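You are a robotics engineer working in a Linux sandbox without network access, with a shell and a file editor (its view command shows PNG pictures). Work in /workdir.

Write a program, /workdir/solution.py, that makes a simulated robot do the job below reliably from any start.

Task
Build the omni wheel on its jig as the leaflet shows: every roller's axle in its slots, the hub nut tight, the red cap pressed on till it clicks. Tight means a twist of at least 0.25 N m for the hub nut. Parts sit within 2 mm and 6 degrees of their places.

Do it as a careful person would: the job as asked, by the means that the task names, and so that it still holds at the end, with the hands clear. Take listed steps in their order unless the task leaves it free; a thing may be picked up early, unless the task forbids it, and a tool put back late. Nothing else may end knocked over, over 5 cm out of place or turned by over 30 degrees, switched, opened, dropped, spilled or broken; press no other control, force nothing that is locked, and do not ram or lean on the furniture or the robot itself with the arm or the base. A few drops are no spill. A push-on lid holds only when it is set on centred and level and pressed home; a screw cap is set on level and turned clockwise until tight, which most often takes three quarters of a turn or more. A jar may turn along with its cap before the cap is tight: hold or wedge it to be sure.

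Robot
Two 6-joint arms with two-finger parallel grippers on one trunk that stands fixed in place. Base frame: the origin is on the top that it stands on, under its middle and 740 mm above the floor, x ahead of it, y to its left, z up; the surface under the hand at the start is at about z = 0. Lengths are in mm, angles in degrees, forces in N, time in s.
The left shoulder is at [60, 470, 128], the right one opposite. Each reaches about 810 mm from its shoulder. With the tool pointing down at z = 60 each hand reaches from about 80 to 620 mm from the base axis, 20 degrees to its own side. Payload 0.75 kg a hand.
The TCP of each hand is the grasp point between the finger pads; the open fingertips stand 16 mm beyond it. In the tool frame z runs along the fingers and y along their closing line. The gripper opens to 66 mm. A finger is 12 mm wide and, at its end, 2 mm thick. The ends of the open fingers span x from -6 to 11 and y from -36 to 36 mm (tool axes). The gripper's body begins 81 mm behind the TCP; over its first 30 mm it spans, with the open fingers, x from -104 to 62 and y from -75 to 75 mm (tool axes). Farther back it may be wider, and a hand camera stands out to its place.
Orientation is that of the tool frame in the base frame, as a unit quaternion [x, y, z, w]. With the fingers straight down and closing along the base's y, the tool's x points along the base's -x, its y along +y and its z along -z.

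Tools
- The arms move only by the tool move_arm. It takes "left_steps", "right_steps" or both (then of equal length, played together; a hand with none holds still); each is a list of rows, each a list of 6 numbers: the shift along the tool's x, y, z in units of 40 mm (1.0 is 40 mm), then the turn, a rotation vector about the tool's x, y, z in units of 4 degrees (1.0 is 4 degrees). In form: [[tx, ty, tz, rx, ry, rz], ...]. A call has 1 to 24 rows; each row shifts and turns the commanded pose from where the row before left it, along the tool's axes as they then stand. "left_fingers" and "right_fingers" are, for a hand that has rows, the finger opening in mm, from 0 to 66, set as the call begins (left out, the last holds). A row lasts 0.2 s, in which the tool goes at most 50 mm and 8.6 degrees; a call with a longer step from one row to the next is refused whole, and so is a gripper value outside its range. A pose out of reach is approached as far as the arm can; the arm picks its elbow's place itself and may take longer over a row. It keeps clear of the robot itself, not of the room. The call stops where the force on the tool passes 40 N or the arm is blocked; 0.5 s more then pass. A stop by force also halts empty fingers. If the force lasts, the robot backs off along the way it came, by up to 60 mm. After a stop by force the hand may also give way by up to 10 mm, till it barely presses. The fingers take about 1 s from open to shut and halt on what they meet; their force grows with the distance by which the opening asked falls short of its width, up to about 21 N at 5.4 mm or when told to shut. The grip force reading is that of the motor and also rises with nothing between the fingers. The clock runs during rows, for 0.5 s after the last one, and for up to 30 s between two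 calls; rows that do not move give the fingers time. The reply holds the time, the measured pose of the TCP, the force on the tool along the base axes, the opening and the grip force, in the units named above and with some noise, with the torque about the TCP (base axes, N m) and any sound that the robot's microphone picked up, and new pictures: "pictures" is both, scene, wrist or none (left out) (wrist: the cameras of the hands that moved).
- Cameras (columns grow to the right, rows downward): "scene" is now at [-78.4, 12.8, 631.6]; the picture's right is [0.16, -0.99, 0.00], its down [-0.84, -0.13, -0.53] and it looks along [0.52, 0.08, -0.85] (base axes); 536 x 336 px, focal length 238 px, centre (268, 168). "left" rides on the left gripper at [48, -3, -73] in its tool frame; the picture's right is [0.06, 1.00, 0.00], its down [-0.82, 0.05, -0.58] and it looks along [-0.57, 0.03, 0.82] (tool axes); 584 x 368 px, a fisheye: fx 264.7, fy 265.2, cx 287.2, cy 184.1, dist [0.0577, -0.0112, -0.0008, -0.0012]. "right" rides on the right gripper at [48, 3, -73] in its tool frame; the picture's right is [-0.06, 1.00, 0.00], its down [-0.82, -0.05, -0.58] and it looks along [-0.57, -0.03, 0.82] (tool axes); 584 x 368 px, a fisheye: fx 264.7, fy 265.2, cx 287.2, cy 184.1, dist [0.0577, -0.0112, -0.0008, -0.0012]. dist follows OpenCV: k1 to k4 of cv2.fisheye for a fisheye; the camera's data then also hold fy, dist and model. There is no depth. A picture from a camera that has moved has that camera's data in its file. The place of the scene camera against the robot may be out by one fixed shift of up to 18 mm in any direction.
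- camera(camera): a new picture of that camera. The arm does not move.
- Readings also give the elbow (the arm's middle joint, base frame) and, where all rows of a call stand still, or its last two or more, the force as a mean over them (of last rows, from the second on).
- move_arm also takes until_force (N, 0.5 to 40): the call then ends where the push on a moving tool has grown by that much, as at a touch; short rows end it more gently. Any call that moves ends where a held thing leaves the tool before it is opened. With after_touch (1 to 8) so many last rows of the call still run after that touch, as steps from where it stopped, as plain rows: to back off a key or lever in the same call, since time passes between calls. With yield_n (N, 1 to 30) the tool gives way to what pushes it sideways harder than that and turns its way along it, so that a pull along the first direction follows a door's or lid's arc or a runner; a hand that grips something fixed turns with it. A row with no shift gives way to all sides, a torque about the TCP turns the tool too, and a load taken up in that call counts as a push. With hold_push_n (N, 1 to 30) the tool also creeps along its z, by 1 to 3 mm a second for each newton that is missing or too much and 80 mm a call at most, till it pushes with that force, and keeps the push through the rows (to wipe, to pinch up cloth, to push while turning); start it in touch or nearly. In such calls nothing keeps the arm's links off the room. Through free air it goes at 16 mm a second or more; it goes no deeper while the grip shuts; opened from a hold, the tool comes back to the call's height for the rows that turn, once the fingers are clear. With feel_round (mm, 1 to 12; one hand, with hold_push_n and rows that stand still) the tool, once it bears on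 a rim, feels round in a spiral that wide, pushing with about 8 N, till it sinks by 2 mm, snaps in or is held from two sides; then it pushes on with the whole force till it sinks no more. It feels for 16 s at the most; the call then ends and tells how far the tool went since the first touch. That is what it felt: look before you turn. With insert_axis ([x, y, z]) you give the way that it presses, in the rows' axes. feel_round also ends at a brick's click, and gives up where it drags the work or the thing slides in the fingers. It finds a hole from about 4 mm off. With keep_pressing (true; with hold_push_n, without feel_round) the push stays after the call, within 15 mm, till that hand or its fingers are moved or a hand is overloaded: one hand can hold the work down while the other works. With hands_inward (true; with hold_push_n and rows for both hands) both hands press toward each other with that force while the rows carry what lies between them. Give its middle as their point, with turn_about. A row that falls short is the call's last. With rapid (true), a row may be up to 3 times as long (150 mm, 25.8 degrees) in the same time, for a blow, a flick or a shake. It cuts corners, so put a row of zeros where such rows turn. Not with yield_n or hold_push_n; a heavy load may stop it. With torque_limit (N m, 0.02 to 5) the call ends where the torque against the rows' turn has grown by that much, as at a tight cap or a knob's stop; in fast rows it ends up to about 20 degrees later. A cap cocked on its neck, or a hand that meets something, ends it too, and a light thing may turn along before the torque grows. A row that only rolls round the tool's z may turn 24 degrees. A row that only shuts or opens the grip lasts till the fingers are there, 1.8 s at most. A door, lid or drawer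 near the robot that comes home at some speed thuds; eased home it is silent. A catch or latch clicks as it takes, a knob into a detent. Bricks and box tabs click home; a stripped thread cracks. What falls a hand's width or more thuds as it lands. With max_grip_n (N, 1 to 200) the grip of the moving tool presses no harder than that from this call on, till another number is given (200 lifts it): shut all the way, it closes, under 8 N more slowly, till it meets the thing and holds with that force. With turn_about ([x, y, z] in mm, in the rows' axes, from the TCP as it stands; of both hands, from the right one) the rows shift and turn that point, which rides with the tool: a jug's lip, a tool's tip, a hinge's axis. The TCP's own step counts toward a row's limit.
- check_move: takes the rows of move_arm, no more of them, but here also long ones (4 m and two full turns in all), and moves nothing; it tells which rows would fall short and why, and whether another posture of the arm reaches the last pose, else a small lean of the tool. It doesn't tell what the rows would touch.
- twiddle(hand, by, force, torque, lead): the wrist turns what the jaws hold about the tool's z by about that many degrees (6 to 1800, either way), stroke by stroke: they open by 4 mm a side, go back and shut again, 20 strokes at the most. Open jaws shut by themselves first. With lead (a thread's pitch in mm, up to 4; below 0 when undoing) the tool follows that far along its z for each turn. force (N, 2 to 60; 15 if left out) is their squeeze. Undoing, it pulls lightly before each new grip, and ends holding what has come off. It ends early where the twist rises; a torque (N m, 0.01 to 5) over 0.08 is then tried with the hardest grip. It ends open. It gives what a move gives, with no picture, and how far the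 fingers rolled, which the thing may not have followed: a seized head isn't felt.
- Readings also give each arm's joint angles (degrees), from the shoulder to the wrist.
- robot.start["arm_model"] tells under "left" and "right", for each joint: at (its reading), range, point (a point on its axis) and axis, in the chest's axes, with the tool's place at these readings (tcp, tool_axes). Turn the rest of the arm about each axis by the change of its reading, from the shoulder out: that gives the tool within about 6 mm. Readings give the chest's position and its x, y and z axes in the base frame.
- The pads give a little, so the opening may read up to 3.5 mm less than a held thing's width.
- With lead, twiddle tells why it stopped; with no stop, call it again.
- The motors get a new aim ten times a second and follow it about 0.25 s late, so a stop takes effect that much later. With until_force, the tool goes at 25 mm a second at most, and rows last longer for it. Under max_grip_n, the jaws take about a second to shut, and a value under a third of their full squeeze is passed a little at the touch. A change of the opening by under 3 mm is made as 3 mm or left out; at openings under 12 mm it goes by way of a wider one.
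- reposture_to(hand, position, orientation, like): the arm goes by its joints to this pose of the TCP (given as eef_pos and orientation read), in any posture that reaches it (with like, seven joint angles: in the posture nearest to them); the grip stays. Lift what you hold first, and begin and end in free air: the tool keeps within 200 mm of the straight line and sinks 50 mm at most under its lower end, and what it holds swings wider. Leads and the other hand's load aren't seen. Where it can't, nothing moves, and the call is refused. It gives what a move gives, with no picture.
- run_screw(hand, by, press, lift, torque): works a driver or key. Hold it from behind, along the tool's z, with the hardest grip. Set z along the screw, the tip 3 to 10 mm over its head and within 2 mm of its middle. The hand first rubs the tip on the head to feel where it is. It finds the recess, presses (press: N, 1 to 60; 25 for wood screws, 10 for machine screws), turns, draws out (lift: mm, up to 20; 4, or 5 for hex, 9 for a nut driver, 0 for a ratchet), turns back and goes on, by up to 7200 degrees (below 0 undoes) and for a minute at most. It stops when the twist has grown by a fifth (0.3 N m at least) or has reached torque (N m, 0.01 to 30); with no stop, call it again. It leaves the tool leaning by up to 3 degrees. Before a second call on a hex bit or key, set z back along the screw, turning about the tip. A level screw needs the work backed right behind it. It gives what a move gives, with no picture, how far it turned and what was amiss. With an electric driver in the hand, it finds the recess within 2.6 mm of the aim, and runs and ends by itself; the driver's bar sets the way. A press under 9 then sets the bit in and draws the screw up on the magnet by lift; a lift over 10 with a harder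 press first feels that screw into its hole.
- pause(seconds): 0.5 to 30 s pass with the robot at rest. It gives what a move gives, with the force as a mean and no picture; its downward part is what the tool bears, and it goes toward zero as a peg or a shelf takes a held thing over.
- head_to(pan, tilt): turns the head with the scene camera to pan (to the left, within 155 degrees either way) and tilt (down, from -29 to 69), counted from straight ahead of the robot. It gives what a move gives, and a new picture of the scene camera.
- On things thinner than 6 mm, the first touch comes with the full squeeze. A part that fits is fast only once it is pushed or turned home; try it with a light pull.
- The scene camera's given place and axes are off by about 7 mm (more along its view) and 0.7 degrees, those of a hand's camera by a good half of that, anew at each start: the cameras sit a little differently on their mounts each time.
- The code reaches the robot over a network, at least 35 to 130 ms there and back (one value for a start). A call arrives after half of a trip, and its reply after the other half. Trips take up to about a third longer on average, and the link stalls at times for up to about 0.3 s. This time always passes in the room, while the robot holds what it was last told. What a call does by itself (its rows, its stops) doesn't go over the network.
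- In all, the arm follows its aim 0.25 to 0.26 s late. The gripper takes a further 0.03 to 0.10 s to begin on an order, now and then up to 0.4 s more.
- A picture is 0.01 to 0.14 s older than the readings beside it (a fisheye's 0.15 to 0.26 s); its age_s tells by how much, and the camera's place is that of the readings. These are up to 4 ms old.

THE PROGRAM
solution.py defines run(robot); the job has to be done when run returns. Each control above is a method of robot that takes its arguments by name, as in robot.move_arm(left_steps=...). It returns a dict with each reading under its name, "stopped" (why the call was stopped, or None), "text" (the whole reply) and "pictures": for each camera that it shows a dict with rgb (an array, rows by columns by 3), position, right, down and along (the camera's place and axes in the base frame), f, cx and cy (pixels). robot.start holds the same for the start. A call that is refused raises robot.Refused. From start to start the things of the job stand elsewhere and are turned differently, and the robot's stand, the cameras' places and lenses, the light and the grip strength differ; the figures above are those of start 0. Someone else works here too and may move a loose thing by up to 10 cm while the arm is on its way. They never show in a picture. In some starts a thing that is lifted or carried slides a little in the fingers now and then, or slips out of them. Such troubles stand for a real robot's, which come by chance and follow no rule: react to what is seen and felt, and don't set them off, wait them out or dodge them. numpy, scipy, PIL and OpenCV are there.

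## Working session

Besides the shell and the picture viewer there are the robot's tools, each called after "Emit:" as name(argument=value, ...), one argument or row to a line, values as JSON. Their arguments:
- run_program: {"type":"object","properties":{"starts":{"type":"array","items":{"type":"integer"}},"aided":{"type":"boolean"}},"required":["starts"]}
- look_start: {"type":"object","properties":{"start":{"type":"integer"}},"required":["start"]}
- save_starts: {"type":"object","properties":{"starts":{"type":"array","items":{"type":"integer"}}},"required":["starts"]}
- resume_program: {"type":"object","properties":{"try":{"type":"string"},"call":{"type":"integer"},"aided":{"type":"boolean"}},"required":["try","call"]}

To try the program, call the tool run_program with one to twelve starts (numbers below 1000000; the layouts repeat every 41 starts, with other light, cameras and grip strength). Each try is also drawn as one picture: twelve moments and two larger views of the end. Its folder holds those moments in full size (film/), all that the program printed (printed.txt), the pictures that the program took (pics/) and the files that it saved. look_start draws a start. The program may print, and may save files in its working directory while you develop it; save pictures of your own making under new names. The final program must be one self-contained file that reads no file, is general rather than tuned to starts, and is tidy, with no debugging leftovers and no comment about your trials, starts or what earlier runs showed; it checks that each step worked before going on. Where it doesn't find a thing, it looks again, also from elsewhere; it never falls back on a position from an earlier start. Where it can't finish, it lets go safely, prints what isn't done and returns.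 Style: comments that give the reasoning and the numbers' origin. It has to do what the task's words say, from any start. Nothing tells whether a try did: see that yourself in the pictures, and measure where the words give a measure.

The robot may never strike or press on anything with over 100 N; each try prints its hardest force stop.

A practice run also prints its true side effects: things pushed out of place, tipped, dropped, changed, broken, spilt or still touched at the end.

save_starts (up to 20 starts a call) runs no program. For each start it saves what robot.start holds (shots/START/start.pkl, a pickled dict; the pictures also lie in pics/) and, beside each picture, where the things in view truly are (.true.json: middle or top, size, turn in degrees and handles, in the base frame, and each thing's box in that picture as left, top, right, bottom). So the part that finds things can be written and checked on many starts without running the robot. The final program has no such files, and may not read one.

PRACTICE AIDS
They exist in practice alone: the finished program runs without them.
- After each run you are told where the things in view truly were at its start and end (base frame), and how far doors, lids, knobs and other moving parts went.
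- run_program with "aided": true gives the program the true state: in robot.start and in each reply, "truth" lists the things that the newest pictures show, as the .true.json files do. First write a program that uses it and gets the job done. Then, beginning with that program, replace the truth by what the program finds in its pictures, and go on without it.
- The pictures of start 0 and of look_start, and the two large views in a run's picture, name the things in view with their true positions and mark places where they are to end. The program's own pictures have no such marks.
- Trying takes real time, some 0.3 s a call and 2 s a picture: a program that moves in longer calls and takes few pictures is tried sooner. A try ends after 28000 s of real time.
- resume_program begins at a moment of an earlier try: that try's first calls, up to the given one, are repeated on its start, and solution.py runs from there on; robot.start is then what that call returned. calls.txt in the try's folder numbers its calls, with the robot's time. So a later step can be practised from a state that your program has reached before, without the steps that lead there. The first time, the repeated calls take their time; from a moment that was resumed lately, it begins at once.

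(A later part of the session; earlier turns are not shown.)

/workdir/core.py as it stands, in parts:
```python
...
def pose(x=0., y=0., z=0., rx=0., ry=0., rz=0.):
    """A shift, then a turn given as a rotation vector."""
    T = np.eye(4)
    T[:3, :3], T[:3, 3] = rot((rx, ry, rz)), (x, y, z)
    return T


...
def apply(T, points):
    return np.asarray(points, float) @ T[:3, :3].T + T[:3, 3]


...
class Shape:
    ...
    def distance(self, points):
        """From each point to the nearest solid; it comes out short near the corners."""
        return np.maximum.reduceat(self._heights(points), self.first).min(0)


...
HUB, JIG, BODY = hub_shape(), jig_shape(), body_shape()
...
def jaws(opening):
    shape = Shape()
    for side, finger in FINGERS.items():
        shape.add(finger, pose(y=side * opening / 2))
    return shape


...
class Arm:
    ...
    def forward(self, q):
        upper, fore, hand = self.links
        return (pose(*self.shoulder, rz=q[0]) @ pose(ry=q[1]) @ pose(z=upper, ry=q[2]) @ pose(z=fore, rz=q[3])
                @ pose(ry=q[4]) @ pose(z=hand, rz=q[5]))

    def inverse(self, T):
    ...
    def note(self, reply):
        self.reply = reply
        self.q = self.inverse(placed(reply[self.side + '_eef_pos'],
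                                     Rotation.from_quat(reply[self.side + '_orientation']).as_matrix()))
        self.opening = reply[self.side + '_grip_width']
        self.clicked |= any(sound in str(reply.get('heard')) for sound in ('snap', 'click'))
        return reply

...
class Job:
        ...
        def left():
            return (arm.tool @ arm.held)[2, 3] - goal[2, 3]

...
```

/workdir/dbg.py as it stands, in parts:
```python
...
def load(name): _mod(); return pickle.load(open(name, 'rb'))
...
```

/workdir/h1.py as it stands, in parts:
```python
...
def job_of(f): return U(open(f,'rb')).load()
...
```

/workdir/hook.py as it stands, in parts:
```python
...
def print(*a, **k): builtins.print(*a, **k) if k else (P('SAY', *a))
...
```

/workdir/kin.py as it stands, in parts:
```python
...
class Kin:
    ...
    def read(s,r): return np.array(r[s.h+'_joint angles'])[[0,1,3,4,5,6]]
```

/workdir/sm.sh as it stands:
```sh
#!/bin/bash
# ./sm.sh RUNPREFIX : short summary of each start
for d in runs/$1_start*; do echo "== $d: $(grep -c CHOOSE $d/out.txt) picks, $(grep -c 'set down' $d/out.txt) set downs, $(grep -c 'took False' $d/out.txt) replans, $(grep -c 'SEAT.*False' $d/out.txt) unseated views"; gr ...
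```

Emit:
run_program(
  starts=[49,57,48,73,74,60,53,63,72,77,81,46],
  aided=true,
)

```text
start 49: the program ran to its end; ended at 1072 s after 722 calls; force stops 0; side effects: none; picture: runs/028_start49/film.png
truly, at the start (base frame, mm): rubber roller middle [547.0, 318.0, 12.0], turned -49.0 degrees; rubber roller middle [173.0, 298.0, 12.0], turned 69.0 degrees; rubber roller middle [272.0, 157.0, 12.0], turned -55.0 degrees; rubber roller middle [193.0, 7.0, 12.0], turned 137.0 degrees; rubber roller middle [63.0, 102.0, 12.0], turned 23.0 degrees; rubber roller middle [406.0, 80.0, 12.0], turned 108.0 degrees; rubber roller middle [116.0, 17.0, 12.0], turned -178.0 degrees; rubber roller middle [442.0, -1.0, 12.0], turned 134.0 degrees; rubber roller middle [173.0, -71.0, 12.0], turned 99.0 degrees; rubber roller middle [317.0, -179.0, 12.0], turned -152.0 degrees; middle plate middle [320.0, 363.0, 18.0], turned -92.0 degrees; cover plate middle [119.0, -285.0, 9.0], turned -113.0 degrees; hub nut middle [298.0, -46.0, 6.0], turned -104.0 degrees; thread cap middle [363.0, -35.0, 7.0], turned -131.0 degrees; roller rack middle [340.0, -120.0, 10.0], turned -90.0 degrees; hub plate middle [298.0, 50.0, 66.0], turned -90.0 degrees
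truly, at the end (base frame, mm): rubber roller middle [343.0, 78.0, 71.0], turned 123.0 degrees; rubber roller middle [249.0, 54.0, 71.0], turned 87.0 degrees; rubber roller middle [317.0, 98.0, 44.0], turned -21.0 degrees; rubber roller middle [258.0, 21.0, 44.0], turned 124.0 degrees; rubber roller middle [340.0, 18.0, 71.0], turned 51.0 degrees; rubber roller middle [351.0, 48.0, 44.0], turned 87.0 degrees; rubber roller middle [288.0, 99.0, 71.0], turned -165.0 degrees; rubber roller middle [260.0, 81.0, 44.0], turned 51.0 degrees; rubber roller middle [314.0, 1.0, 44.0], turned 16.0 degrees; rubber roller middle [281.0, 3.0, 71.0], turned 159.0 degrees; middle plate middle [300.0, 50.0, 65.0], turned -165.0 degrees; cover plate middle [298.0, 49.0, 83.0], turned 124.0 degrees; hub nut middle [300.0, 50.0, 98.0], turned -131.0 degrees; thread cap middle [300.0, 50.0, 113.0], turned -98.0 degrees; roller rack middle [340.0, 220.0, 10.0], turned -90.0 degrees; roller rack middle [340.0, -120.0, 10.0], turned -90.0 degrees

start 57: the program ran to its end; ended at 1059 s after 726 calls; force stops 0; side effects: none; picture: runs/028_start57/film.png
truly, at the start (base frame, mm): rubber roller middle [318.0, 145.0, 12.0], turned -155.0 degrees; rubber roller middle [54.0, 273.0, 12.0], turned 55.0 degrees; rubber roller middle [127.0, 67.0, 12.0], turned 32.0 degrees; rubber roller middle [389.0, 146.0, 12.0], turned 171.0 degrees; rubber roller middle [452.0, 329.0, 12.0], turned 156.0 degrees; rubber roller middle [150.0, 139.0, 12.0], turned 2.0 degrees; rubber roller middle [112.0, -31.0, 12.0], turned 61.0 degrees; rubber roller middle [351.0, -28.0, 12.0], turned -174.0 degrees; rubber roller middle [330.0, -131.0, 16.0], turned -179.0 degrees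; rubber roller middle [387.0, -193.0, 12.0], turned 178.0 degrees; middle plate middle [300.0, 373.0, 18.0], turned -168.0 degrees; cover plate middle [212.0, -287.0, 9.0], turned 99.0 degrees; hub nut middle [357.0, -333.0, 6.0], turned -100.0 degrees; thread cap middle [357.0, 75.0, 7.0], turned 60.0 degrees; hub plate middle [248.0, 50.0, 66.0], turned -90.0 degrees; roller rack middle [240.0, -124.0, 10.0], turned -89.0 degrees
truly, at the end (base frame, mm): rubber roller middle [267.0, 98.0, 44.0], turned 159.0 degrees; rubber roller middle [290.0, 18.0, 71.0], turned 51.0 degrees; rubber roller middle [210.0, 82.0, 44.0], turned 51.0 degrees; rubber roller middle [263.0, 1.0, 44.0], turned -165.0 degrees; rubber roller middle [292.0, 79.0, 71.0], turned 123.0 degrees; rubber roller middle [301.0, 48.0, 44.0], turned 87.0 degrees; rubber roller middle [199.0, 52.0, 71.0], turned 87.0 degrees; rubber roller middle [207.0, 22.0, 44.0], turned 123.0 degrees; rubber roller middle [237.0, 99.0, 71.0], turned -165.0 degrees; rubber roller middle [232.0, 2.0, 71.0], turned 159.0 degrees; middle plate middle [250.0, 50.0, 65.0], turned 123.0 degrees; cover plate middle [248.0, 51.0, 83.0], turned 51.0 degrees; hub nut middle [250.0, 50.0, 98.0], turned -128.0 degrees; thread cap middle [250.0, 50.0, 113.0], turned 36.0 degrees; roller rack middle [290.0, 220.0, 10.0], turned -90.0 degrees; roller rack middle [240.0, -124.0, 10.0], turned -89.0 degrees

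start 48: the program ran to its end; ended at 1033 s after 675 calls; force stops 0; side effects: none; picture: runs/028_start48/film.png
truly, at the start (base frame, mm): rubber roller middle [377.0, 245.0, 12.0], turned -12.0 degrees; rubber roller middle [389.0, -39.0, 12.0], turned -87.0 degrees; rubber roller middle [395.0, 388.0, 12.0], turned 72.0 degrees; rubber roller middle [473.0, 373.0, 12.0], turned 112.0 degrees; rubber roller middle [227.0, 249.0, 12.0], turned 62.0 degrees; rubber roller middle [569.0, -264.0, 12.0], turned 8.0 degrees; rubber roller middle [417.0, 88.0, 12.0], turned 48.0 degrees; rubber roller middle [151.0, -55.0, 12.0], turned -93.0 degrees; rubber roller middle [185.0, 30.0, 12.0], turned -38.0 degrees; rubber roller middle [466.0, -299.0, 12.0], turned 134.0 degrees; middle plate middle [266.0, 406.0, 18.0], turned -166.0 degrees; cover plate middle [205.0, -357.0, 9.0], turned 175.0 degrees; hub nut middle [169.0, -226.0, 6.0], turned 64.0 degrees; thread cap middle [432.0, -63.0, 7.0], turned 32.0 degrees; hub plate middle [298.0, 0.0, 66.0], turned -90.0 degrees; roller rack middle [340.0, 170.0, 10.0], turned -90.0 degrees
truly, at the end (base frame, mm): rubber roller middle [342.0, 29.0, 71.0], turned -56.0 degrees; rubber roller middle [351.0, -2.0, 44.0], turned -93.0 degrees; rubber roller middle [286.0, 49.0, 71.0], turned 15.0 degrees; rubber roller middle [249.0, 2.0, 71.0], turned -92.0 degrees; rubber roller middle [283.0, -48.0, 71.0], turned -20.0 degrees; rubber roller middle [340.0, -32.0, 71.0], turned 52.0 degrees; rubber roller middle [260.0, 32.0, 44.0], turned 52.0 degrees; rubber roller middle [314.0, -49.0, 44.0], turned -164.0 degrees; rubber roller middle [318.0, 48.0, 44.0], turned -20.0 degrees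; rubber roller middle [257.0, -28.0, 44.0], turned 123.0 degrees; middle plate middle [300.0, 0.0, 65.0], turned -164.0 degrees; cover plate middle [302.0, 0.0, 83.0], turned -93.0 degrees; hub nut middle [300.0, 0.0, 98.0], turned 58.0 degrees; thread cap middle [300.0, 0.0, 113.0], turned 49.0 degrees; roller rack middle [340.0, 170.0, 10.0], turned -90.0 degrees; roller rack middle [340.0, -170.0, 10.0], turned -90.0 degrees

start 73: the program ran to its end; ended at 1044 s after 698 calls; force stops 0; side effects: none; picture: runs/028_start73/film.png
truly, at the start (base frame, mm): rubber roller middle [149.0, 192.0, 12.0], turned 174.0 degrees; rubber roller middle [431.0, 65.0, 12.0], turned 132.0 degrees; rubber roller middle [507.0, 328.0, 12.0], turned -69.0 degrees; rubber roller middle [421.0, 276.0, 12.0], turned -58.0 degrees; rubber roller middle [296.0, 96.0, 12.0], turned -160.0 degrees; rubber roller middle [164.0, 29.0, 12.0], turned 24.0 degrees; rubber roller middle [414.0, -273.0, 12.0], turned -106.0 degrees; rubber roller middle [194.0, -294.0, 12.0], turned 177.0 degrees; rubber roller middle [188.0, -41.0, 12.0], turned -6.0 degrees; rubber roller middle [457.0, -60.0, 12.0], turned -151.0 degrees; middle plate middle [255.0, 398.0, 18.0], turned -23.0 degrees; cover plate middle [387.0, -390.0, 9.0], turned 95.0 degrees; hub nut middle [324.0, -266.0, 6.0], turned 177.0 degrees; thread cap middle [391.0, -6.0, 7.0], turned -104.0 degrees; roller rack middle [340.0, -170.0, 10.0], turned -90.0 degrees; hub plate middle [298.0, 0.0, 66.0], turned -90.0 degrees
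truly, at the end (base frame, mm): rubber roller middle [343.0, 27.0, 71.0], turned 123.0 degrees; rubber roller middle [317.0, 48.0, 44.0], turned 161.0 degrees; rubber roller middle [287.0, 49.0, 71.0], turned -165.0 degrees; rubber roller middle [249.0, 3.0, 71.0], turned -93.0 degrees; rubber roller middle [260.0, 31.0, 44.0], turned -128.0 degrees; rubber roller middle [314.0, -49.0, 44.0], turned 16.0 degrees; rubber roller middle [339.0, -33.0, 71.0], turned -129.0 degrees; rubber roller middle [281.0, -48.0, 71.0], turned 159.0 degrees; rubber roller middle [258.0, -29.0, 44.0], turned -56.0 degrees; rubber roller middle [351.0, -1.0, 44.0], turned -92.0 degrees; middle plate middle [300.0, 0.0, 65.0], turned -21.0 degrees; cover plate middle [301.0, -2.0, 83.0], turned -165.0 degrees; hub nut middle [300.0, 0.0, 98.0], turned 172.0 degrees; thread cap middle [300.0, 0.0, 113.0], turned -87.0 degrees; roller rack middle [340.0, 170.0, 10.0], turned -90.0 degrees; roller rack middle [340.0, -170.0, 10.0], turned -90.0 degrees

start 74: the program ran to its end; ended at 1023 s after 682 calls; force stops 0; side effects: none; picture: runs/028_start74/film.png
truly, at the start (base frame, mm): rubber roller middle [155.0, 267.0, 12.0], turned -94.0 degrees; rubber roller middle [518.0, 375.0, 12.0], turned -104.0 degrees; rubber roller middle [133.0, 76.0, 12.0], turned 64.0 degrees; rubber roller middle [423.0, 353.0, 12.0], turned 165.0 degrees; rubber roller middle [440.0, 108.0, 12.0], turned 118.0 degrees; rubber roller middle [412.0, 180.0, 12.0], turned 103.0 degrees; rubber roller middle [446.0, 19.0, 12.0], turned 92.0 degrees; rubber roller middle [228.0, 1.0, 12.0], turned -166.0 degrees; rubber roller middle [515.0, -182.0, 12.0], turned -140.0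 degrees; rubber roller middle [388.0, -179.0, 12.0], turned -38.0 degrees; middle plate middle [246.0, 469.0, 18.0], turned -33.0 degrees; cover plate middle [107.0, -180.0, 9.0], turned 92.0 degrees; hub nut middle [309.0, -189.0, 6.0], turned -75.0 degrees; thread cap middle [370.0, 94.0, 7.0], turned 134.0 degrees; roller rack middle [340.0, -70.0, 10.0], turned -90.0 degrees; hub plate middle [298.0, 100.0, 66.0], turned -90.0 degrees
truly, at the end (base frame, mm): rubber roller middle [249.0, 101.0, 71.0], turned -92.0 degrees; rubber roller middle [286.0, 148.0, 71.0], turned -163.0 degrees; rubber roller middle [317.0, 148.0, 44.0], turned -20.0 degrees; rubber roller middle [343.0, 128.0, 71.0], turned 125.0 degrees; rubber roller middle [260.0, 132.0, 44.0], turned 52.0 degrees; rubber roller middle [351.0, 99.0, 44.0], turned 88.0 degrees; rubber roller middle [258.0, 72.0, 44.0], turned 124.0 degrees; rubber roller middle [314.0, 51.0, 44.0], turned -164.0 degrees; rubber roller middle [341.0, 69.0, 71.0], turned -128.0 degrees; rubber roller middle [283.0, 52.0, 71.0], turned -19.0 degrees; middle plate middle [300.0, 100.0, 65.0], turned -92.0 degrees; cover plate middle [298.0, 99.0, 83.0], turned 125.0 degrees; hub nut middle [300.0, 100.0, 98.0], turned -74.0 degrees; thread cap middle [300.0, 100.0, 113.0], turned 128.0 degrees; roller rack middle [340.0, 270.0, 10.0], turned -90.0 degrees; hub plate middle [298.0, 100.0, 66.0], turned -92.0 degrees

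start 60: the program ran to its end; ended at 1054 s after 713 calls; force stops 0; side effects: none; picture: runs/028_start60/film.png
truly, at the start (base frame, mm): rubber roller middle [413.0, 19.0, 12.0], turned -31.0 degrees; rubber roller middle [74.0, 200.0, 12.0], turned -11.0 degrees; rubber roller middle [422.0, 127.0, 12.0], turned -177.0 degrees; rubber roller middle [329.0, -1.0, 12.0], turned -13.0 degrees; rubber roller middle [525.0, 365.0, 12.0], turned -164.0 degrees; rubber roller middle [168.0, 202.0, 12.0], turned -84.0 degrees; rubber roller middle [180.0, -114.0, 12.0], turned -90.0 degrees; rubber roller middle [111.0, 10.0, 12.0], turned 88.0 degrees; rubber roller middle [578.0, -182.0, 12.0], turned -58.0 degrees; rubber roller middle [491.0, -181.0, 12.0], turned -103.0 degrees; middle plate middle [232.0, 484.0, 18.0], turned 49.0 degrees; cover plate middle [324.0, -263.0, 9.0], turned 91.0 degrees; hub nut middle [228.0, 71.0, 6.0], turned 167.0 degrees; thread cap middle [395.0, 167.0, 7.0], turned -177.0 degrees; hub plate middle [298.0, 100.0, 66.0], turned -90.0 degrees; leaflet middle [580.0, 84.0, 133.0], turned -90.0 degrees
truly, at the end (base frame, mm): rubber roller middle [258.0, 72.0, 44.0], turned -57.0 degrees; rubber roller middle [261.0, 133.0, 44.0], turned 51.0 degrees; rubber roller middle [318.0, 148.0, 44.0], turned 159.0 degrees; rubber roller middle [313.0, 51.0, 44.0], turned 15.0 degrees; rubber roller middle [283.0, 52.0, 71.0], turned 160.0 degrees; rubber roller middle [351.0, 98.0, 44.0], turned -93.0 degrees; rubber roller middle [342.0, 128.0, 71.0], turned -56.0 degrees; rubber roller middle [249.0, 101.0, 71.0], turned 88.0 degrees; rubber roller middle [287.0, 149.0, 71.0], turned 16.0 degrees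; rubber roller middle [340.0, 68.0, 71.0], turned -128.0 degrees; middle plate middle [300.0, 100.0, 65.0], turned -20.0 degrees; cover plate middle [298.0, 101.0, 83.0], turned 51.0 degrees; hub nut middle [300.0, 100.0, 98.0], turned 118.0 degrees; thread cap middle [300.0, 100.0, 113.0], turned 160.0 degrees; roller rack middle [340.0, 270.0, 10.0], turned -90.0 degrees; hub plate middle [298.0, 100.0, 66.0], turned -93.0 degrees

start 53: the program ran to its end; ended at 1099 s after 737 calls; force stops 0; side effects: none; picture: runs/028_start53/film.png
truly, at the start (base frame, mm): rubber roller middle [411.0, -183.0, 12.0], turned 81.0 degrees; rubber roller middle [398.0, -17.0, 12.0], turned 81.0 degrees; rubber roller middle [204.0, -158.0, 12.0], turned -82.0 degrees; rubber roller middle [95.0, 54.0, 12.0], turned -109.0 degrees; rubber roller middle [181.0, 127.0, 12.0], turned 50.0 degrees; rubber roller middle [157.0, 59.0, 12.0], turned 176.0 degrees; rubber roller middle [311.0, -394.0, 12.0], turned 130.0 degrees; rubber roller middle [382.0, -408.0, 12.0], turned 156.0 degrees; rubber roller middle [414.0, -97.0, 12.0], turned 120.0 degrees; rubber roller middle [142.0, -227.0, 12.0], turned -37.0 degrees; middle plate middle [127.0, 264.0, 18.0], turned -170.0 degrees; cover plate middle [334.0, -535.0, 9.0], turned 135.0 degrees; hub nut middle [479.0, -419.0, 6.0], turned 14.0 degrees; thread cap middle [413.0, 166.0, 7.0], turned -46.0 degrees; roller rack middle [340.0, -270.0, 10.0], turned -90.0 degrees; hub plate middle [298.0, -100.0, 66.0], turned -90.0 degrees
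truly, at the end (base frame, mm): rubber roller middle [313.0, -149.0, 44.0], turned -164.0 degrees; rubber roller middle [351.0, -103.0, 44.0], turned -92.0 degrees; rubber roller middle [340.0, -132.0, 71.0], turned -128.0 degrees; rubber roller middle [286.0, -51.0, 71.0], turned 16.0 degrees; rubber roller middle [342.0, -71.0, 71.0], turned 124.0 degrees; rubber roller middle [283.0, -148.0, 71.0], turned 160.0 degrees; rubber roller middle [260.0, -69.0, 44.0], turned -128.0 degrees; rubber roller middle [258.0, -129.0, 44.0], turned 124.0 degrees; rubber roller middle [249.0, -99.0, 71.0], turned -92.0 degrees; middle plate middle [300.0, -100.0, 65.0], turned 124.0 degrees; cover plate middle [301.0, -102.0, 83.0], turned -164.0 degrees; hub nut middle [300.0, -100.0, 98.0], turned 67.0 degrees; thread cap middle [300.0, -100.0, 113.0], turned -81.0 degrees; roller rack middle [340.0, -270.0, 10.0], turned -90.0 degrees; hub plate middle [298.0, -100.0, 66.0], turned -92.0 degrees

start 63: the program ran to its end; ended at 1054 s after 704 calls; force stops 0; side effects: none; picture: runs/028_start63/film.png
truly, at the start (base frame, mm): rubber roller middle [460.0, -42.0, 12.0], turned -165.0 degrees; rubber roller middle [554.0, 213.0, 12.0], turned 62.0 degrees; rubber roller middle [391.0, -10.0, 12.0], turned -94.0 degrees; rubber roller middle [72.0, -101.0, 12.0], turned -31.0 degrees; rubber roller middle [303.0, 31.0, 12.0], turned 90.0 degrees; rubber roller middle [155.0, -340.0, 12.0], turned 156.0 degrees; rubber roller middle [150.0, -165.0, 12.0], turned -11.0 degrees; rubber roller middle [417.0, -105.0, 12.0], turned -14.0 degrees; rubber roller middle [77.0, -176.0, 12.0], turned 60.0 degrees; rubber roller middle [501.0, -350.0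, 12.0], turned 174.0 degrees; middle plate middle [292.0, 265.0, 18.0], turned 121.0 degrees; cover plate middle [340.0, -408.0, 9.0], turned -177.0 degrees; hub nut middle [423.0, -183.0, 6.0], turned -65.0 degrees; thread cap middle [411.0, 282.0, 7.0], turned -129.0 degrees; roller rack middle [340.0, -270.0, 10.0], turned -90.0 degrees; hub plate middle [298.0, -100.0, 66.0], turned -90.0 degrees
truly, at the end (base frame, mm): rubber roller middle [315.0, -148.0, 44.0], turned -162.0 degrees; rubber roller middle [249.0, -99.0, 71.0], turned -90.0 degrees; rubber roller middle [342.0, -70.0, 71.0], turned -54.0 degrees; rubber roller middle [259.0, -130.0, 44.0], turned 126.0 degrees; rubber roller middle [285.0, -148.0, 71.0], turned 162.0 degrees; rubber roller middle [258.0, -70.0, 44.0], turned 54.0 degrees; rubber roller middle [341.0, -129.0, 71.0], turned 54.0 degrees; rubber roller middle [284.0, -51.0, 71.0], turned -162.0 degrees; middle plate middle [300.0, -99.0, 65.0], turned 126.0 degrees; cover plate middle [301.0, -102.0, 83.0], turned -162.0 degrees; hub nut middle [300.0, -100.0, 98.0], turned -50.0 degrees; thread cap middle [300.0, -100.0, 113.0], turned 168.0 degrees; roller rack middle [340.0, -270.0, 10.0], turned -90.0 degrees; hub plate middle [298.0, -100.0, 66.0], turned -90.0 degrees

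start 72: the program ran to its end; ended at 1014 s after 715 calls; force stops 0; side effects: none; picture: runs/028_start72/film.png
truly, at the start (base frame, mm): rubber roller middle [441.0, 12.0, 12.0], turned 102.0 degrees; rubber roller middle [391.0, 8.0, 12.0], turned 105.0 degrees; rubber roller middle [163.0, -3.0, 12.0], turned -60.0 degrees; rubber roller middle [446.0, -179.0, 12.0], turned -28.0 degrees; rubber roller middle [426.0, -92.0, 12.0], turned -131.0 degrees; rubber roller middle [182.0, -74.0, 12.0], turned -4.0 degrees; rubber roller middle [505.0, -351.0, 12.0], turned 160.0 degrees; rubber roller middle [141.0, -156.0, 12.0], turned -85.0 degrees; rubber roller middle [481.0, -425.0, 12.0], turned 68.0 degrees; rubber roller middle [367.0, -371.0, 12.0], turned 69.0 degrees; middle plate middle [177.0, 257.0, 18.0], turned 156.0 degrees; cover plate middle [232.0, -474.0, 9.0], turned 115.0 degrees; hub nut middle [148.0, -289.0, 6.0], turned 147.0 degrees; thread cap middle [332.0, 158.0, 7.0], turned 55.0 degrees; roller rack middle [340.0, -270.0, 10.0], turned -90.0 degrees; hub plate middle [298.0, -100.0, 66.0], turned -90.0 degrees
truly, at the end (base frame, mm): rubber roller middle [281.0, -147.0, 71.0], turned 160.0 degrees; rubber roller middle [313.0, -149.0, 44.0], turned -165.0 degrees; rubber roller middle [258.0, -128.0, 44.0], turned -57.0 degrees; rubber roller middle [260.0, -68.0, 44.0], turned -129.0 degrees; rubber roller middle [286.0, -51.0, 71.0], turned -165.0 degrees; rubber roller middle [340.0, -132.0, 71.0], turned -129.0 degrees; rubber roller middle [249.0, -98.0, 71.0], turned 88.0 degrees; rubber roller middle [342.0, -71.0, 71.0], turned 123.0 degrees; middle plate middle [300.0, -100.0, 65.0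], turned -165.0 degrees; cover plate middle [301.0, -102.0, 83.0], turned -165.0 degrees; hub nut middle [300.0, -100.0, 98.0], turned 109.0 degrees; thread cap middle [300.0, -100.0, 113.0], turned 11.0 degrees; roller rack middle [340.0, -270.0, 10.0], turned -90.0 degrees; hub plate middle [298.0, -100.0, 66.0], turned -93.0 degrees

start 77: the program ran to its end; ended at 1107 s after 718 calls; force stops 0; side effects: none; picture: runs/028_start77/film.png
truly, at the start (base frame, mm): rubber roller middle [342.0, 206.0, 12.0], turned -104.0 degrees; rubber roller middle [524.0, 442.0, 12.0], turned 177.0 degrees; rubber roller middle [149.0, 218.0, 12.0], turned 58.0 degrees; rubber roller middle [165.0, 345.0, 12.0], turned 100.0 degrees; rubber roller middle [425.0, 164.0, 12.0], turned 43.0 degrees; rubber roller middle [401.0, 91.0, 12.0], turned -44.0 degrees; rubber roller middle [188.0, 83.0, 12.0], turned 142.0 degrees; rubber roller middle [169.0, -23.0, 12.0], turned -131.0 degrees; rubber roller middle [514.0, -270.0, 12.0], turned -162.0 degrees; rubber roller middle [352.0, -181.0, 12.0], turned 7.0 degrees; middle plate middle [287.0, 433.0, 18.0], turned -21.0 degrees; cover plate middle [179.0, -269.0, 9.0], turned -174.0 degrees; hub nut middle [410.0, 22.0, 6.0], turned -137.0 degrees; thread cap middle [458.0, 403.0, 7.0], turned 132.0 degrees; hub plate middle [298.0, 100.0, 66.0], turned -90.0 degrees; roller rack middle [340.0, -70.0, 10.0], turned -90.0 degrees
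truly, at the end (base frame, mm): rubber roller middle [260.0, 132.0, 44.0], turned -128.0 degrees; rubber roller middle [342.0, 128.0, 71.0], turned 124.0 degrees; rubber roller middle [340.0, 68.0, 71.0], turned 51.0 degrees; rubber roller middle [249.0, 102.0, 71.0], turned 87.0 degrees; rubber roller middle [313.0, 51.0, 44.0], turned 16.0 degrees; rubber roller middle [257.0, 72.0, 44.0], turned -57.0 degrees; rubber roller middle [317.0, 148.0, 44.0], turned 159.0 degrees; rubber roller middle [351.0, 99.0, 44.0], turned -92.0 degrees; rubber roller middle [283.0, 52.0, 71.0], turned -21.0 degrees; rubber roller middle [287.0, 149.0, 71.0], turned 16.0 degrees; middle plate middle [300.0, 100.0, 65.0], turned -92.0 degrees; cover plate middle [299.0, 101.0, 83.0], turned 52.0 degrees; hub nut middle [300.0, 100.0, 98.0], turned -144.0 degrees; thread cap middle [300.0, 100.0, 113.0], turned 89.0 degrees; roller rack middle [340.0, 270.0, 10.0], turned -90.0 degrees; hub plate middle [298.0, 100.0, 66.0], turned -92.0 degrees

start 81: the program ran to its end; ended at 933 s after 495 calls; force stops 0; side effects: none; picture: runs/028_start81/film.png
truly, at the start (base frame, mm): rubber roller middle [130.0, 18.0, 12.0], turned -170.0 degrees; rubber roller middle [411.0, 68.0, 12.0], turned 117.0 degrees; rubber roller middle [156.0, 152.0, 12.0], turned 87.0 degrees; rubber roller middle [536.0, 197.0, 12.0], turned 148.0 degrees; rubber roller middle [100.0, 206.0, 12.0], turned 60.0 degrees; rubber roller middle [137.0, -340.0, 12.0], turned -150.0 degrees; rubber roller middle [275.0, -263.0, 12.0], turned -45.0 degrees; rubber roller middle [445.0, -90.0, 12.0], turned 20.0 degrees; rubber roller middle [126.0, -155.0, 12.0], turned -9.0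 degrees; rubber roller middle [41.0, -140.0, 12.0], turned 74.0 degrees; middle plate middle [290.0, 380.0, 18.0], turned 145.0 degrees; cover plate middle [479.0, -399.0, 9.0], turned -175.0 degrees; hub nut middle [354.0, -360.0, 6.0], turned 174.0 degrees; thread cap middle [401.0, 250.0, 7.0], turned 110.0 degrees; hub plate middle [298.0, 0.0, 66.0], turned -90.0 degrees; roller rack middle [340.0, 170.0, 10.0], turned -90.0 degrees
truly, at the end (base frame, mm): rubber roller middle [316.0, 48.0, 44.0], turned 162.0 degrees; rubber roller middle [259.0, 31.0, 44.0], turned 53.0 degrees; rubber roller middle [249.0, 1.0, 71.0], turned 90.0 degrees; rubber roller middle [342.0, 30.0, 71.0], turned 125.0 degrees; rubber roller middle [180.0, 252.0, 12.0], turned -33.0 degrees; rubber roller middle [130.0, -328.0, 12.0], turned -148.0 degrees; rubber roller middle [351.0, -1.0, 44.0], turned -90.0 degrees; rubber roller middle [316.0, -49.0, 44.0], turned 17.0 degrees; rubber roller middle [126.0, -155.0, 12.0], turned -9.0 degrees; rubber roller middle [258.0, -30.0, 44.0], turned 126.0 degrees; middle plate middle [300.0, 0.0, 65.0], turned 126.0 degrees; cover plate middle [479.0, -399.0, 9.0], turned -175.0 degrees; hub nut middle [354.0, -360.0, 6.0], turned 174.0 degrees; thread cap middle [401.0, 250.0, 7.0], turned 110.0 degrees; roller rack middle [340.0, -170.0, 10.0], turned -90.0 degrees; roller rack middle [340.0, 170.0, 10.0], turned -90.0 degrees

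start 46: the program ran to its end; ended at 762 s after 487 calls; force stops 2, the hardest at 46 N; side effects: none; picture: runs/028_start46/film.png
truly, at the start (base frame, mm): rubber roller middle [124.0, 97.0, 12.0], turned -176.0 degrees; rubber roller middle [291.0, 453.0, 12.0], turned 69.0 degrees; rubber roller middle [383.0, 379.0, 12.0], turned 50.0 degrees; rubber roller middle [239.0, 336.0, 12.0], turned 120.0 degrees; rubber roller middle [386.0, 61.0, 12.0], turned 173.0 degrees; rubber roller middle [119.0, -69.0, 12.0], turned -167.0 degrees; rubber roller middle [112.0, 39.0, 12.0], turned 29.0 degrees; rubber roller middle [370.0, -17.0, 12.0], turned 162.0 degrees; rubber roller middle [455.0, -211.0, 12.0], turned 145.0 degrees; rubber roller middle [94.0, -135.0, 12.0], turned 6.0 degrees; middle plate middle [74.0, 281.0, 18.0], turned -8.0 degrees; cover plate middle [181.0, -322.0, 9.0], turned -137.0 degrees; hub nut middle [366.0, -224.0, 6.0], turned -39.0 degrees; thread cap middle [396.0, 304.0, 7.0], turned -174.0 degrees; roller rack middle [290.0, 220.0, 10.0], turned -90.0 degrees; hub plate middle [248.0, 50.0, 66.0], turned -90.0 degrees
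truly, at the end (base frame, mm): rubber roller middle [235.0, 2.0, 71.0], turned -18.0 degrees; rubber roller middle [234.0, 99.0, 71.0], turned 18.0 degrees; rubber roller middle [210.0, 19.0, 44.0], turned 127.0 degrees; rubber roller middle [301.0, 51.0, 44.0], turned -89.0 degrees; rubber roller middle [42.0, 52.0, 12.0], turned -73.0 degrees; rubber roller middle [266.0, 1.0, 44.0], turned -161.0 degrees; rubber roller middle [291.0, 20.0, 71.0], turned -126.0 degrees; rubber roller middle [199.0, 50.0, 71.0], turned 91.0 degrees; middle plate middle [250.0, 50.0, 65.0], turned -18.0 degrees; cover plate middle [181.0, -322.0, 9.0], turned -137.0 degrees; hub nut middle [366.0, -224.0, 6.0], turned -39.0 degrees; hub plate middle [248.0, 50.0, 66.0], turned -89.0 degrees; roller rack middle [290.0, 220.0, 10.0], turned -90.0 degrees; roller rack middle [290.0, -120.0, 10.0], turned -90.0 degrees
```

```bash
cd /workdir; ./sm.sh 028 | grep -v -E "pressed True|END cpu|is built" | cut -c1-150
```

```text
== runs/028_start46: 13 picks, 0 set downs, 2 replans, 0 unseated views
[145 248s] SAY the fingers have not got the roller
[381 601s] PEEK roller [ 43.13  51.95  13.3    0.03  -0.03 107.13]
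[385 614s] SAY no roller could be reached
[388 618s] SHOVE [ 44.26  51.68  13.64   0.4   -0.29 106.22]
[398 633s] SAY no roller could be reached
[401 634s] SEARCH roller
[402 636s] SAY   [402] STOP stopped in row 3 (left hand): the force on the tool passed its limit at 40 N (the readings are from after the stop); the c
[402 636s] SAY the left arm was stopped: stopped in row 3 (left hand): the force on the tool passed its limit at 40 N (the readings are from after the
[405 637s] SEARCH roller
[418 662s] PEEK roller [ 42.81  50.14  11.88  -1.75   1.33 108.06]
[421 672s] SAY no roller could be reached
[424 676s] SHOVE [ 43.52  50.81  13.36  -0.1    0.07 106.45]
[441 700s] SAY no roller could be reached
[444 704s] PEEK roller [ 43.71  49.86  12.34   1.63  -1.25 106.14]
[446 708s] SAY no roller could be reached
[449 712s] SHOVE [ 43.57  51.17  13.45   0.85  -0.63 106.45]
[465 733s] SAY no roller could be reached
[468 737s] PEEK roller [ 43.91  50.34  12.32   1.92  -1.47 105.71]
[470 741s] SAY no roller could be reached
[473 745s] SHOVE [ 43.58  50.35  12.84  -0.85   0.64 106.67]
[483 759s] SAY no roller could be reached
[487 762s] SAY   [487] STOP stopped in row 3 (left hand): the force on the tool passed its limit at 46 N (the readings are from after the stop); the c
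[487 762s] SAY the left arm was stopped: stopped in row 3 (left hand): the force on the tool passed its limit at 46 N (the readings are from after the
[487 762s] SAY Not done: the upper rollers, the cover plate, the hub nut, the red cap, tightening the nut, pressing the cap home
== runs/028_start48: 15 picks, 0 set downs, 1 replans, 0 unseated views
== runs/028_start49: 17 picks, 2 set downs, 0 replans, 0 unseated views
[263 436s] SAY   [263] STOP stopped in row 12 (left hand): the held thing left the tool; the commanded pose is now the measured one
[263 436s] SAY the left arm was stopped: stopped in row 12 (left hand): the held thing left the tool; the commanded pose is now the measured one
[424 675s] SEARCH roller
== runs/028_start53: 15 picks, 1 set downs, 0 replans, 0 unseated views
[661 1009s]    pressed False [-0.4, 1.0, 19.3] ([300.0, -100.0, 114.0], -103.0, 1)
[694 1042s]    pressed False [-3.0, -4.9, 34.8] ([302.0, -99.0, 114.0], -100.0, 11)
[699 1051s] SAY the cap does not click
== runs/028_start57: 17 picks, 2 set downs, 0 replans, 0 unseated views
[180 309s] SAY the fingers have not got the roller
== runs/028_start60: 18 picks, 3 set downs, 1 replans, 3 unseated views
== runs/028_start63: 15 picks, 1 set downs, 0 replans, 1 unseated views
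[675 1016s]    pressed False [0.3, -0.3, 18.0] ([300.0, -99.0, 114.0], 157.0, 1)
== runs/028_start72: 15 picks, 1 set downs, 0 replans, 1 unseated views
[679 972s]    pressed False [-1.2, -1.4, 21.7] ([300.0, -99.0, 114.0], 11.0, 0)
== runs/028_start73: 16 picks, 1 set downs, 0 replans, 0 unseated views
[433 725s] SAY   [433] STOP stopped in row 6 (right hand): the held thing left the tool; the commanded pose is now the measured one
[433 725s] SAY the right arm was stopped: stopped in row 6 (right hand): the held thing left the tool; the commanded pose is now the measured one
== runs/028_start74: 16 picks, 1 set downs, 0 replans, 1 unseated views
[244 411s] SAY   [244] STOP stopped in row 5 (left hand): the held thing left the tool; the commanded pose is now the measured one
[244 411s] SAY the left arm was stopped: stopped in row 5 (left hand): the held thing left the tool; the commanded pose is now the measured one
== runs/028_start77: 17 picks, 1 set downs, 1 replans, 4 unseated views
[218 374s] SAY   [218] STOP stopped in row 6 (left hand): the held thing left the tool; the commanded pose is now the measured one
[218 374s] SAY the left arm was stopped: stopped in row 6 (left hand): the held thing left the tool; the commanded pose is now the measured one
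== runs/028_start81: 20 picks, 0 set downs, 1 replans, 0 unseated views
[286 525s] SAY the fingers do not get down to the roller
[304 572s] SAY the fingers do not get down to the roller
[354 665s] SAY the fingers do not get down to the roller
[372 705s] SAY the fingers do not get down to the roller
[389 738s] SAY the fingers do not get down to the roller
[405 763s] SAY the fingers do not get down to the roller
[422 796s] SAY the fingers do not get down to the roller
[440 833s] SAY the fingers do not get down to the roller
[457 864s] SAY the fingers do not get down to the roller
[474 895s] SAY the fingers do not get down to the roller
[491 923s] SAY the fingers do not get down to the roller
[495 933s] SAY Not done: the upper rollers, the cover plate, the hub nut, the red cap, tightening the nut, pressing the cap home
```

```bash
cd /workdir && grep -n "do not get down" -B5 runs/028_start81/out.txt | head -50 | cut -c1-170; echo; grep -B6 -A8 "have not got" runs/028_start46/out.txt runs/028_start57/out.txt -h | cut -c1-170
```

```text
149-[272 494s]    wheel l 0.87 697 [-0.08  0.22 -0.13  0.01 -0.02 -0.  ] yaw 178.3 
150-[272 494s]   SEAT roller True 0.95 100 [-0.07  0.21  0.32  0.    0.62 -0.27] ([249.0, 1.0, 71.0], 89.0, 4)
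151-[272 494s] CHOOSE roller right [ 133.51 -340.32   13.42   29.44] grip 0 cost 0.06 lean 0 of 3 cpu 1.0
152-[284 518s]    settle 6 [-4.69 -7.85  5.72] [-2.93  1.86 -0.28]
153-[286 525s]    sink left 21.6 [-0.4, -2.7, -0.5]
154:[286 525s] SAY the fingers do not get down to the roller
155-[289 529s] CHOOSE roller right [ 128.44 -157.61   11.5    -9.35] grip 0 cost 0.12 lean 0 of 3 cpu 1.0
156-[300 552s]    settle 6 [ 7.38  2.54 38.81] [ 5.48 -3.47 -0.88]
157-[304 572s]    sink left 34.3 [-0.2, -1.0, -2.4]
158:[304 572s] SAY the fingers do not get down to the roller
--
176-[338 628s]    wheel l 0.8 595 [ 0.01 -0.   -0.09  0.08  0.06  0.01] yaw 179.4 
177-[338 628s]   SEAT roller True 0.94 107 [ 0.08 -0.05  0.14 -0.   -0.14 -0.45] ([342.0, 30.0, 71.0], 125.0, 14)
178-[338 628s] CHOOSE roller right [ 136.07 -340.51   11.29   29.67] grip 0 cost 0.09 lean 0 of 2 cpu 0.9
179-[351 654s]    settle 6 [ 5.23  9.19 15.68] [ 5.14 -3.01  0.11]
180-[354 665s]    sink left 15.5 [1.9, 0.4, 0.0]
181:[354 665s] SAY the fingers do not get down to the roller
182-[357 669s] CHOOSE roller right [ 126.85 -156.65   12.27   -9.18] grip 0 cost 0.12 lean 0 of 2 cpu 0.9
183-[368 690s]    settle 6 [ 7.9   3.31 23.54] [ 2.75 -2.85  0.23]
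184-[372 705s]    sink left 21.3 [0.6, 0.2, -2.7]
185:[372 705s] SAY the fingers do not get down to the roller
186-[375 709s] CHOOSE roller right [ 126.27 -156.97   12.15   -8.8 ] grip 0 cost 0.03 lean 1 of 2 cpu 0.8
187-[386 728s]    settle 6 [ 5.    3.47 15.18] [ 1.72 -1.53  0.76]
188-[389 738s]    sink left 12.3 [0.4, 2.8, -2.9]
189:[389 738s] SAY the fingers do not get down to the roller
190-[392 742s] CHOOSE roller right [ 136.13 -341.29   11.68   29.3 ] grip 0 cost 0.13 lean 0 of 2 cpu 0.9
191-[403 759s]    settle 6 [-0.46  2.61  1.67] [ 1.56 -0.47 -0.17]
192-[405 763s]    sink left 15.9 [2.1, 1.9, -2.8]
193:[405 763s] SAY the fingers do not get down to the roller
194-[408 767s] CHOOSE roller right [ 133.83 -336.76   11.14   29.47] grip 0 cost 0.03 lean 1 of 2 cpu 0.9
195-[419 785s]    settle 6 [ 3.25  6.34 14.99] [ 4.72 -2.55 -1.03]
196-[422 796s]    sink left 12.9 [-0.3, 1.9, -3.4]
197:[422 796s] SAY the fingers do not get down to the roller
198-[425 800s] CHOOSE roller right [ 126.75 -157.06   11.1    -8.94] grip 0 cost 0.16 lean 1 of 2 cpu 0.9
199-[436 820s]    settle 6 [12.49  0.31 17.44] [ 1.39 -3.82 -0.41]
200-[440 833s]    sink left 17.0 [0.1, 0.4, -3.5]
201:[440 833s] SAY the fingers do not get down to the roller
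202-[443 837s] CHOOSE roller right [ 126.71 -156.88   12.67   -9.22] grip 0 cost 0.01 lean 0 of 2 cpu 0.9
203-[454 855s]    settle 6 [ 9.24  1.92 12.44] [ 1.68 -2.65  0.42]
204-[457 864s]    sink left 11.2 [0.6, 3.7, -2.8]
205:[457 864s] SAY the fingers do not get down to the roller
206-[460 869s] CHOOSE roller right [ 133.58 -336.61   10.68   29.77] grip 0 cost 0.11 lean 0 of 2 cpu 0.9
207-[471 887s]    settle 6 [0.05 5.27 8.38] [ 2.89 -1.1   0.1 ]
208-[474 895s]    sink left 6.7 [1.2, 0.7, -2.5]
209:[474 895s] SAY the fingers do not get down to the roller
210-[477 900s] CHOOSE roller right [ 129.38 -328.57   11.17   31.59] grip 0 cost 0.02 lean 0 of 2 cpu 0.9
211-[488 916s]    settle 6 [1.69 3.06 4.86] [ 1.58 -0.56  0.26]
212-[491 923s]    sink left 4.4 [0.1, 1.1, -4.4]
213:[491 923s] SAY the fingers do not get down to the roller

[131 228s]    lowered [ 1.02  0.57  0.08  0.34 -0.11  0.09] [0.3, 2.9, 3.5]
[135 233s]    wheel l 0.81 374 [-0.07 -0.13 -0.01  0.1   0.12 -0.  ] yaw 180.5 
[135 233s]   SEAT roller True 0.91 114 [-0.67 -0.05  0.35  0.   -0.27  0.04] ([209.0, 81.0, 44.0], -126.0, 8)
[135 233s] CHOOSE roller left [113.47  36.72  13.2   29.21] grip 0 cost 0.04 lean 0 of 8 cpu 0.3
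[142 243s]    settle 2 [-0.16 -0.36 -0.01] [0.11 0.21 0.15]
[144 246s]    sink left -1.5 [-0.9, 2.4, -1.1]
[145 248s] SAY the fingers have not got the roller
[149 253s] CHOOSE roller left [120.08 -71.72  13.09  12.39] grip 0 cost 0.07 lean 1 of 7 cpu 0.3
[151 257s]    spot +roller[43. 53.] 
[154 263s]    settle 0 [-0.53  0.79 -0.02] [ 0.13  0.03 -0.23]
[157 267s]    sink left -0.4 [0.5, -2.0, -0.2]
[160 270s]    held 22.9 0.85 116 [ 0.08  0.14  0.08 -0.   -0.15 -0.37] 
[160 270s]  took True 22.9
[160 270s]  build [-51.4   0.   44.8] cost 0.57 q [ -57.28   45.21   63.38   -5.47   76.89 -142.24]
[163 277s]    held 22.9 0.81 115 [-0.04 -0.    0.13 -0.    0.3   0.22] 
--
[172 294s]    wheel l 0.82 374 [ 0.21  0.01 -0.01  0.06 -0.15 -0.01] yaw 179.8 
[172 294s]   SEAT roller True 0.78 98 [ 1.36 -0.2   0.67 -0.   -0.66 -0.26] ([301.0, 51.0, 44.0], 90.0, 14)
[172 294s] CHOOSE roller left [109.21 -30.79  13.55  62.4 ] grip 0 cost 0.58 lean 9 of 6 cpu 0.4
[176 302s]    spot +roller[ 43. -94.] 
[177 305s]    settle 0 [ 0.48 -0.17 -0.01] [-0.22 -0.12  0.09]
[179 308s]    sink left -1.0 [-0.9, -0.1, -0.9]
[180 309s] SAY the fingers have not got the roller
[184 314s] CHOOSE roller left [385.13 147.75  11.38  -8.82] grip 0 cost 0.2 lean 1 of 6 cpu 0.4
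[190 327s]    settle 1 [ 0.23  0.27 -0.  ] [0.27 0.29 0.03]
[192 330s]    sink left -0.5 [0.6, -0.8, -0.1]
[195 333s]    held 23.0 0.88 114 [-0.02 -0.16  0.16  0.   -0.59 -0.15] 
[195 333s]  took True 23.0
[195 333s]  build [-15.88  48.88  44.8 ] cost 1.27 q [-65.67  54.6   45.21  -1.36  88.56 -86.68]
[197 338s]    held 23.0 0.82 114 [-0.04  0.09  0.13 -0.   -0.04  0.13] 
[197 338s]    wheel l 0.82 312 [ 0.05  0.09  0.39  0.23 -0.05  0.09] yaw 179.9 
```

```bash
cd /workdir && ls runs/028_start46/pics | tail -12; sed -n '/PEEK/,$p' runs/028_start46/out.txt | head -24 | cut -c1-150; python3 - <<'EOF'
import cv2, glob, numpy as np
fs = sorted(glob.glob('runs/028_start46/pics/*left.png'))
ims = [cv2.imread(f)[::-1, ::-1] for f in fs[-6:]]
ims = [(255 * (i / 255.) ** .6).astype(np.uint8) for i in ims]
cv2.imwrite('v/a.png', np.vstack([np.hstack(ims[i:i + 2]) for i in (0, 2, 4)]))
EOF
```

```text
516_left.json
516_left.png
519_left.json
519_left.png
521_left.json
521_left.png
523_left.json
523_left.png
530_left.json
530_left.png
533_left.json
533_left.png
[381 601s] PEEK roller [ 43.13  51.95  13.3    0.03  -0.03 107.13]
[385 614s] SAY no roller could be reached
[388 618s] NO CHOICE [array([ 44.26,  51.68,  13.64,   0.4 ,  -0.29, 106.22])]
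[388 618s] SHOVE [ 44.26  51.68  13.64   0.4   -0.29 106.22]
[393 628s]    settle 0 [-0.06  0.13  0.15] [-0.24  0.09 -0.02]
[394 629s]    sink left -0.4 [0.6, -1.5, -0.2]
[398 633s]  shoved [ 58.29  55.53  12.6   -0.49   0.36 107.66]
[398 633s] SAY no roller could be reached
[401 634s]    spot -roller[58. 56.] d8
[401 634s] SEARCH roller
[402 636s] SAY   [402] STOP stopped in row 3 (left hand): the force on the tool passed its limit at 40 N (the readings are from after the stop); the c
[402 636s] SAY the left arm was stopped: stopped in row 3 (left hand): the force on the tool passed its limit at 40 N (the readings are from after the
[405 637s] SEARCH roller
[408 643s]    spot +roller[43. 50.] 
[412 650s]    spot +roller[668. 571.] 
[414 653s] CHOOSE roller left [668.04 570.78  15.76  89.52] grip 5 cost 1.6 lean 16 of 2 cpu 0.3
[418 662s]    spot -roller[668. 571.] d9
[418 662s]  took False 32.9
[418 662s] NO CHOICE [array([ 42.81,  50.14,  11.88,  -1.75,   1.33, 108.06])]
[418 662s] PEEK roller [ 42.81  50.14  11.88  -1.75   1.33 108.06]
[421 672s] SAY no roller could be reached
[424 676s] NO CHOICE [array([ 43.52,  50.81,  13.36,  -0.1 ,   0.07, 106.45])]
[424 676s] SHOVE [ 43.52  50.81  13.36  -0.1    0.07 106.45]
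[435 692s]    settle 6 [2.5  2.92 0.23] [ 0.68 -0.49 -0.11]
```

View /workdir/v/a.png

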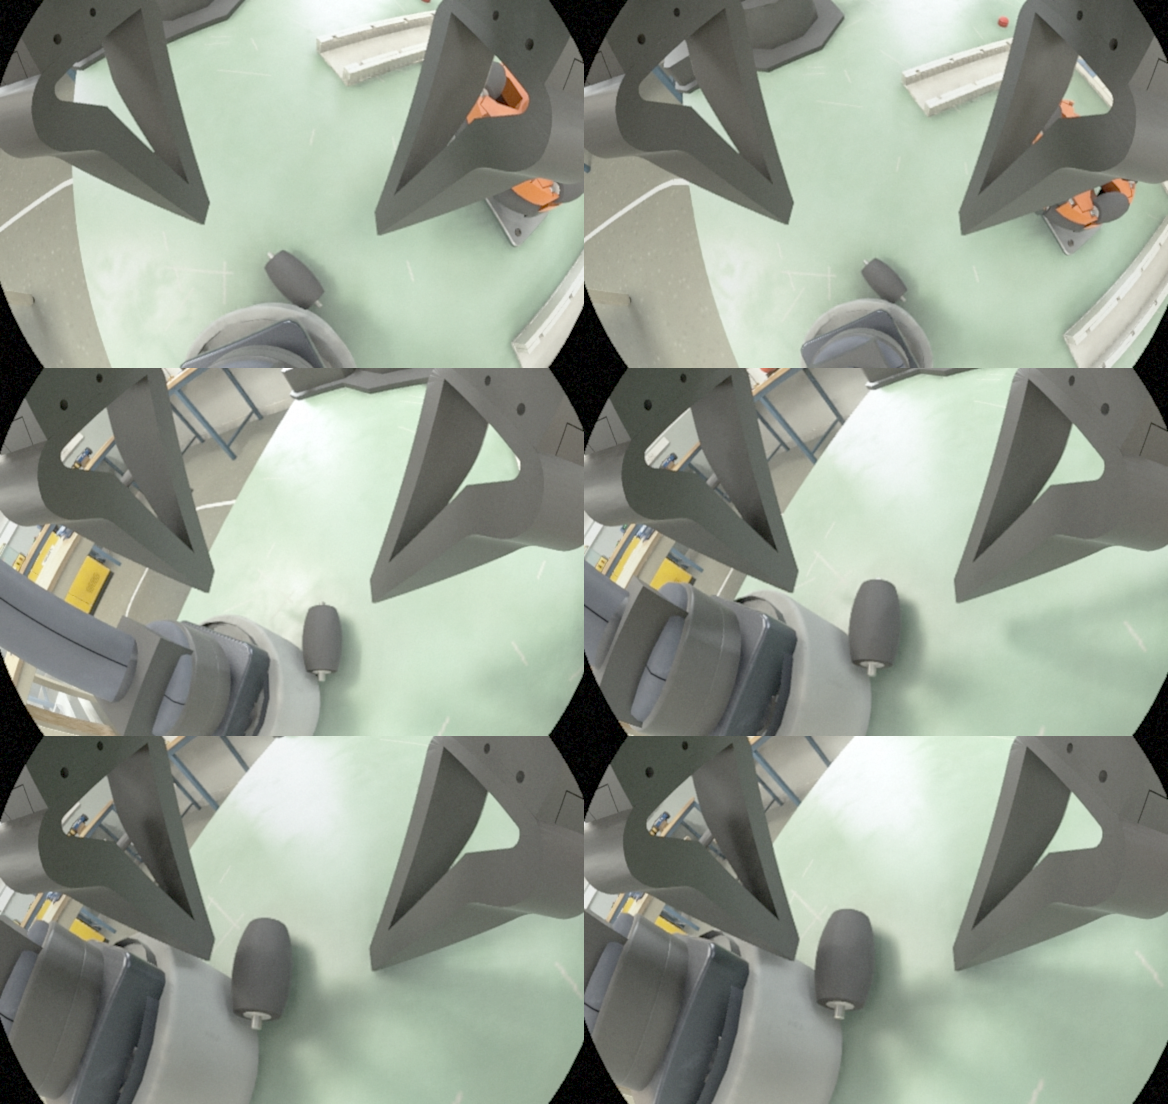

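```bash
cd /workdir && cat h1.py | head -20; cat > k3.py <<'EOF'
exec(open('h1.py').read())
L = pickle.load(open('runs/028_start46/log.pkl', 'rb')); job = job_of('runs/028_start46/job401.pkl'); a = job.arms[0]
for n in (398, 401, 402, 403, 483, 486, 487):
    name, k, r = L[n]; a.note(r); T = a.tool
    pts = {nm: apply(T, s.skin) for nm, s in (('jaws', jaws(a.opening)), ('body', BODY))}
    near = {nm: p[np.argmin(job.table.stand.distance(p))] for nm, p in pts.items()}
    print(n, name, len(k.get('left_steps', [])), 'tcp', T[:3, 3].round(), 'z', T[:3, 2], 'x', T[:3, 0], 'F', r['left_force'], 'M', r['left_wrist_torque'], {nm: (p.round(), round(float(job.table.stand.distance(p[None])[0]))) for nm, p in near.items()})
print(L[402][2]['stopped']); print(L[402][2]['text'][:600])
L = pickle.load(open('runs/028_start81/log.pkl', 'rb')); job = job_of('runs/028_start81/job272.pkl'); a = job.arms[1]
for n in range(273, 288):
    name, k, r = L[n]
    if 'right_steps' in k:
        T = a.forward(a.aim)
        for row in k['right_steps']: T = T @ pose(*np.array(row) * (40, 40, 40, 4, 4, 4))
        a.aim = a.inverse(T); a.note(r); print(n, len(k['right_steps']), 'aim', a.aim.round(1), 'miss', (a.q - a.aim).round(1), r['right_force'], r['text'][:0])
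EOF
python3 k3.py
```

```text
exec(open('dev.py').read())
def _thing(kind, T, failures=0): t = Thing(kind, T); t.failures = failures; return t
class U(pickle.Unpickler):
    def find_class(s,m,n):
        return globals()[n] if n in globals() and not m.startswith(('numpy','scipy','builtins')) else super().find_class(m,n)
def job_of(f): return U(open(f,'rb')).load()
def show(job):
    print('hub',twist(job.hub))
    for t in job.table.things: print('  ',t.kind,twist(t.pose),t.failures)Traceback (most recent call last):
  File "/workdir/k3.py", line 4, in <module>
    name, k, r = L[n]; a.note(r); T = a.tool
                       ~~~~~~^^^
  File "<string>", line 698, in note
KeyError: 'left_eef_pos'
```

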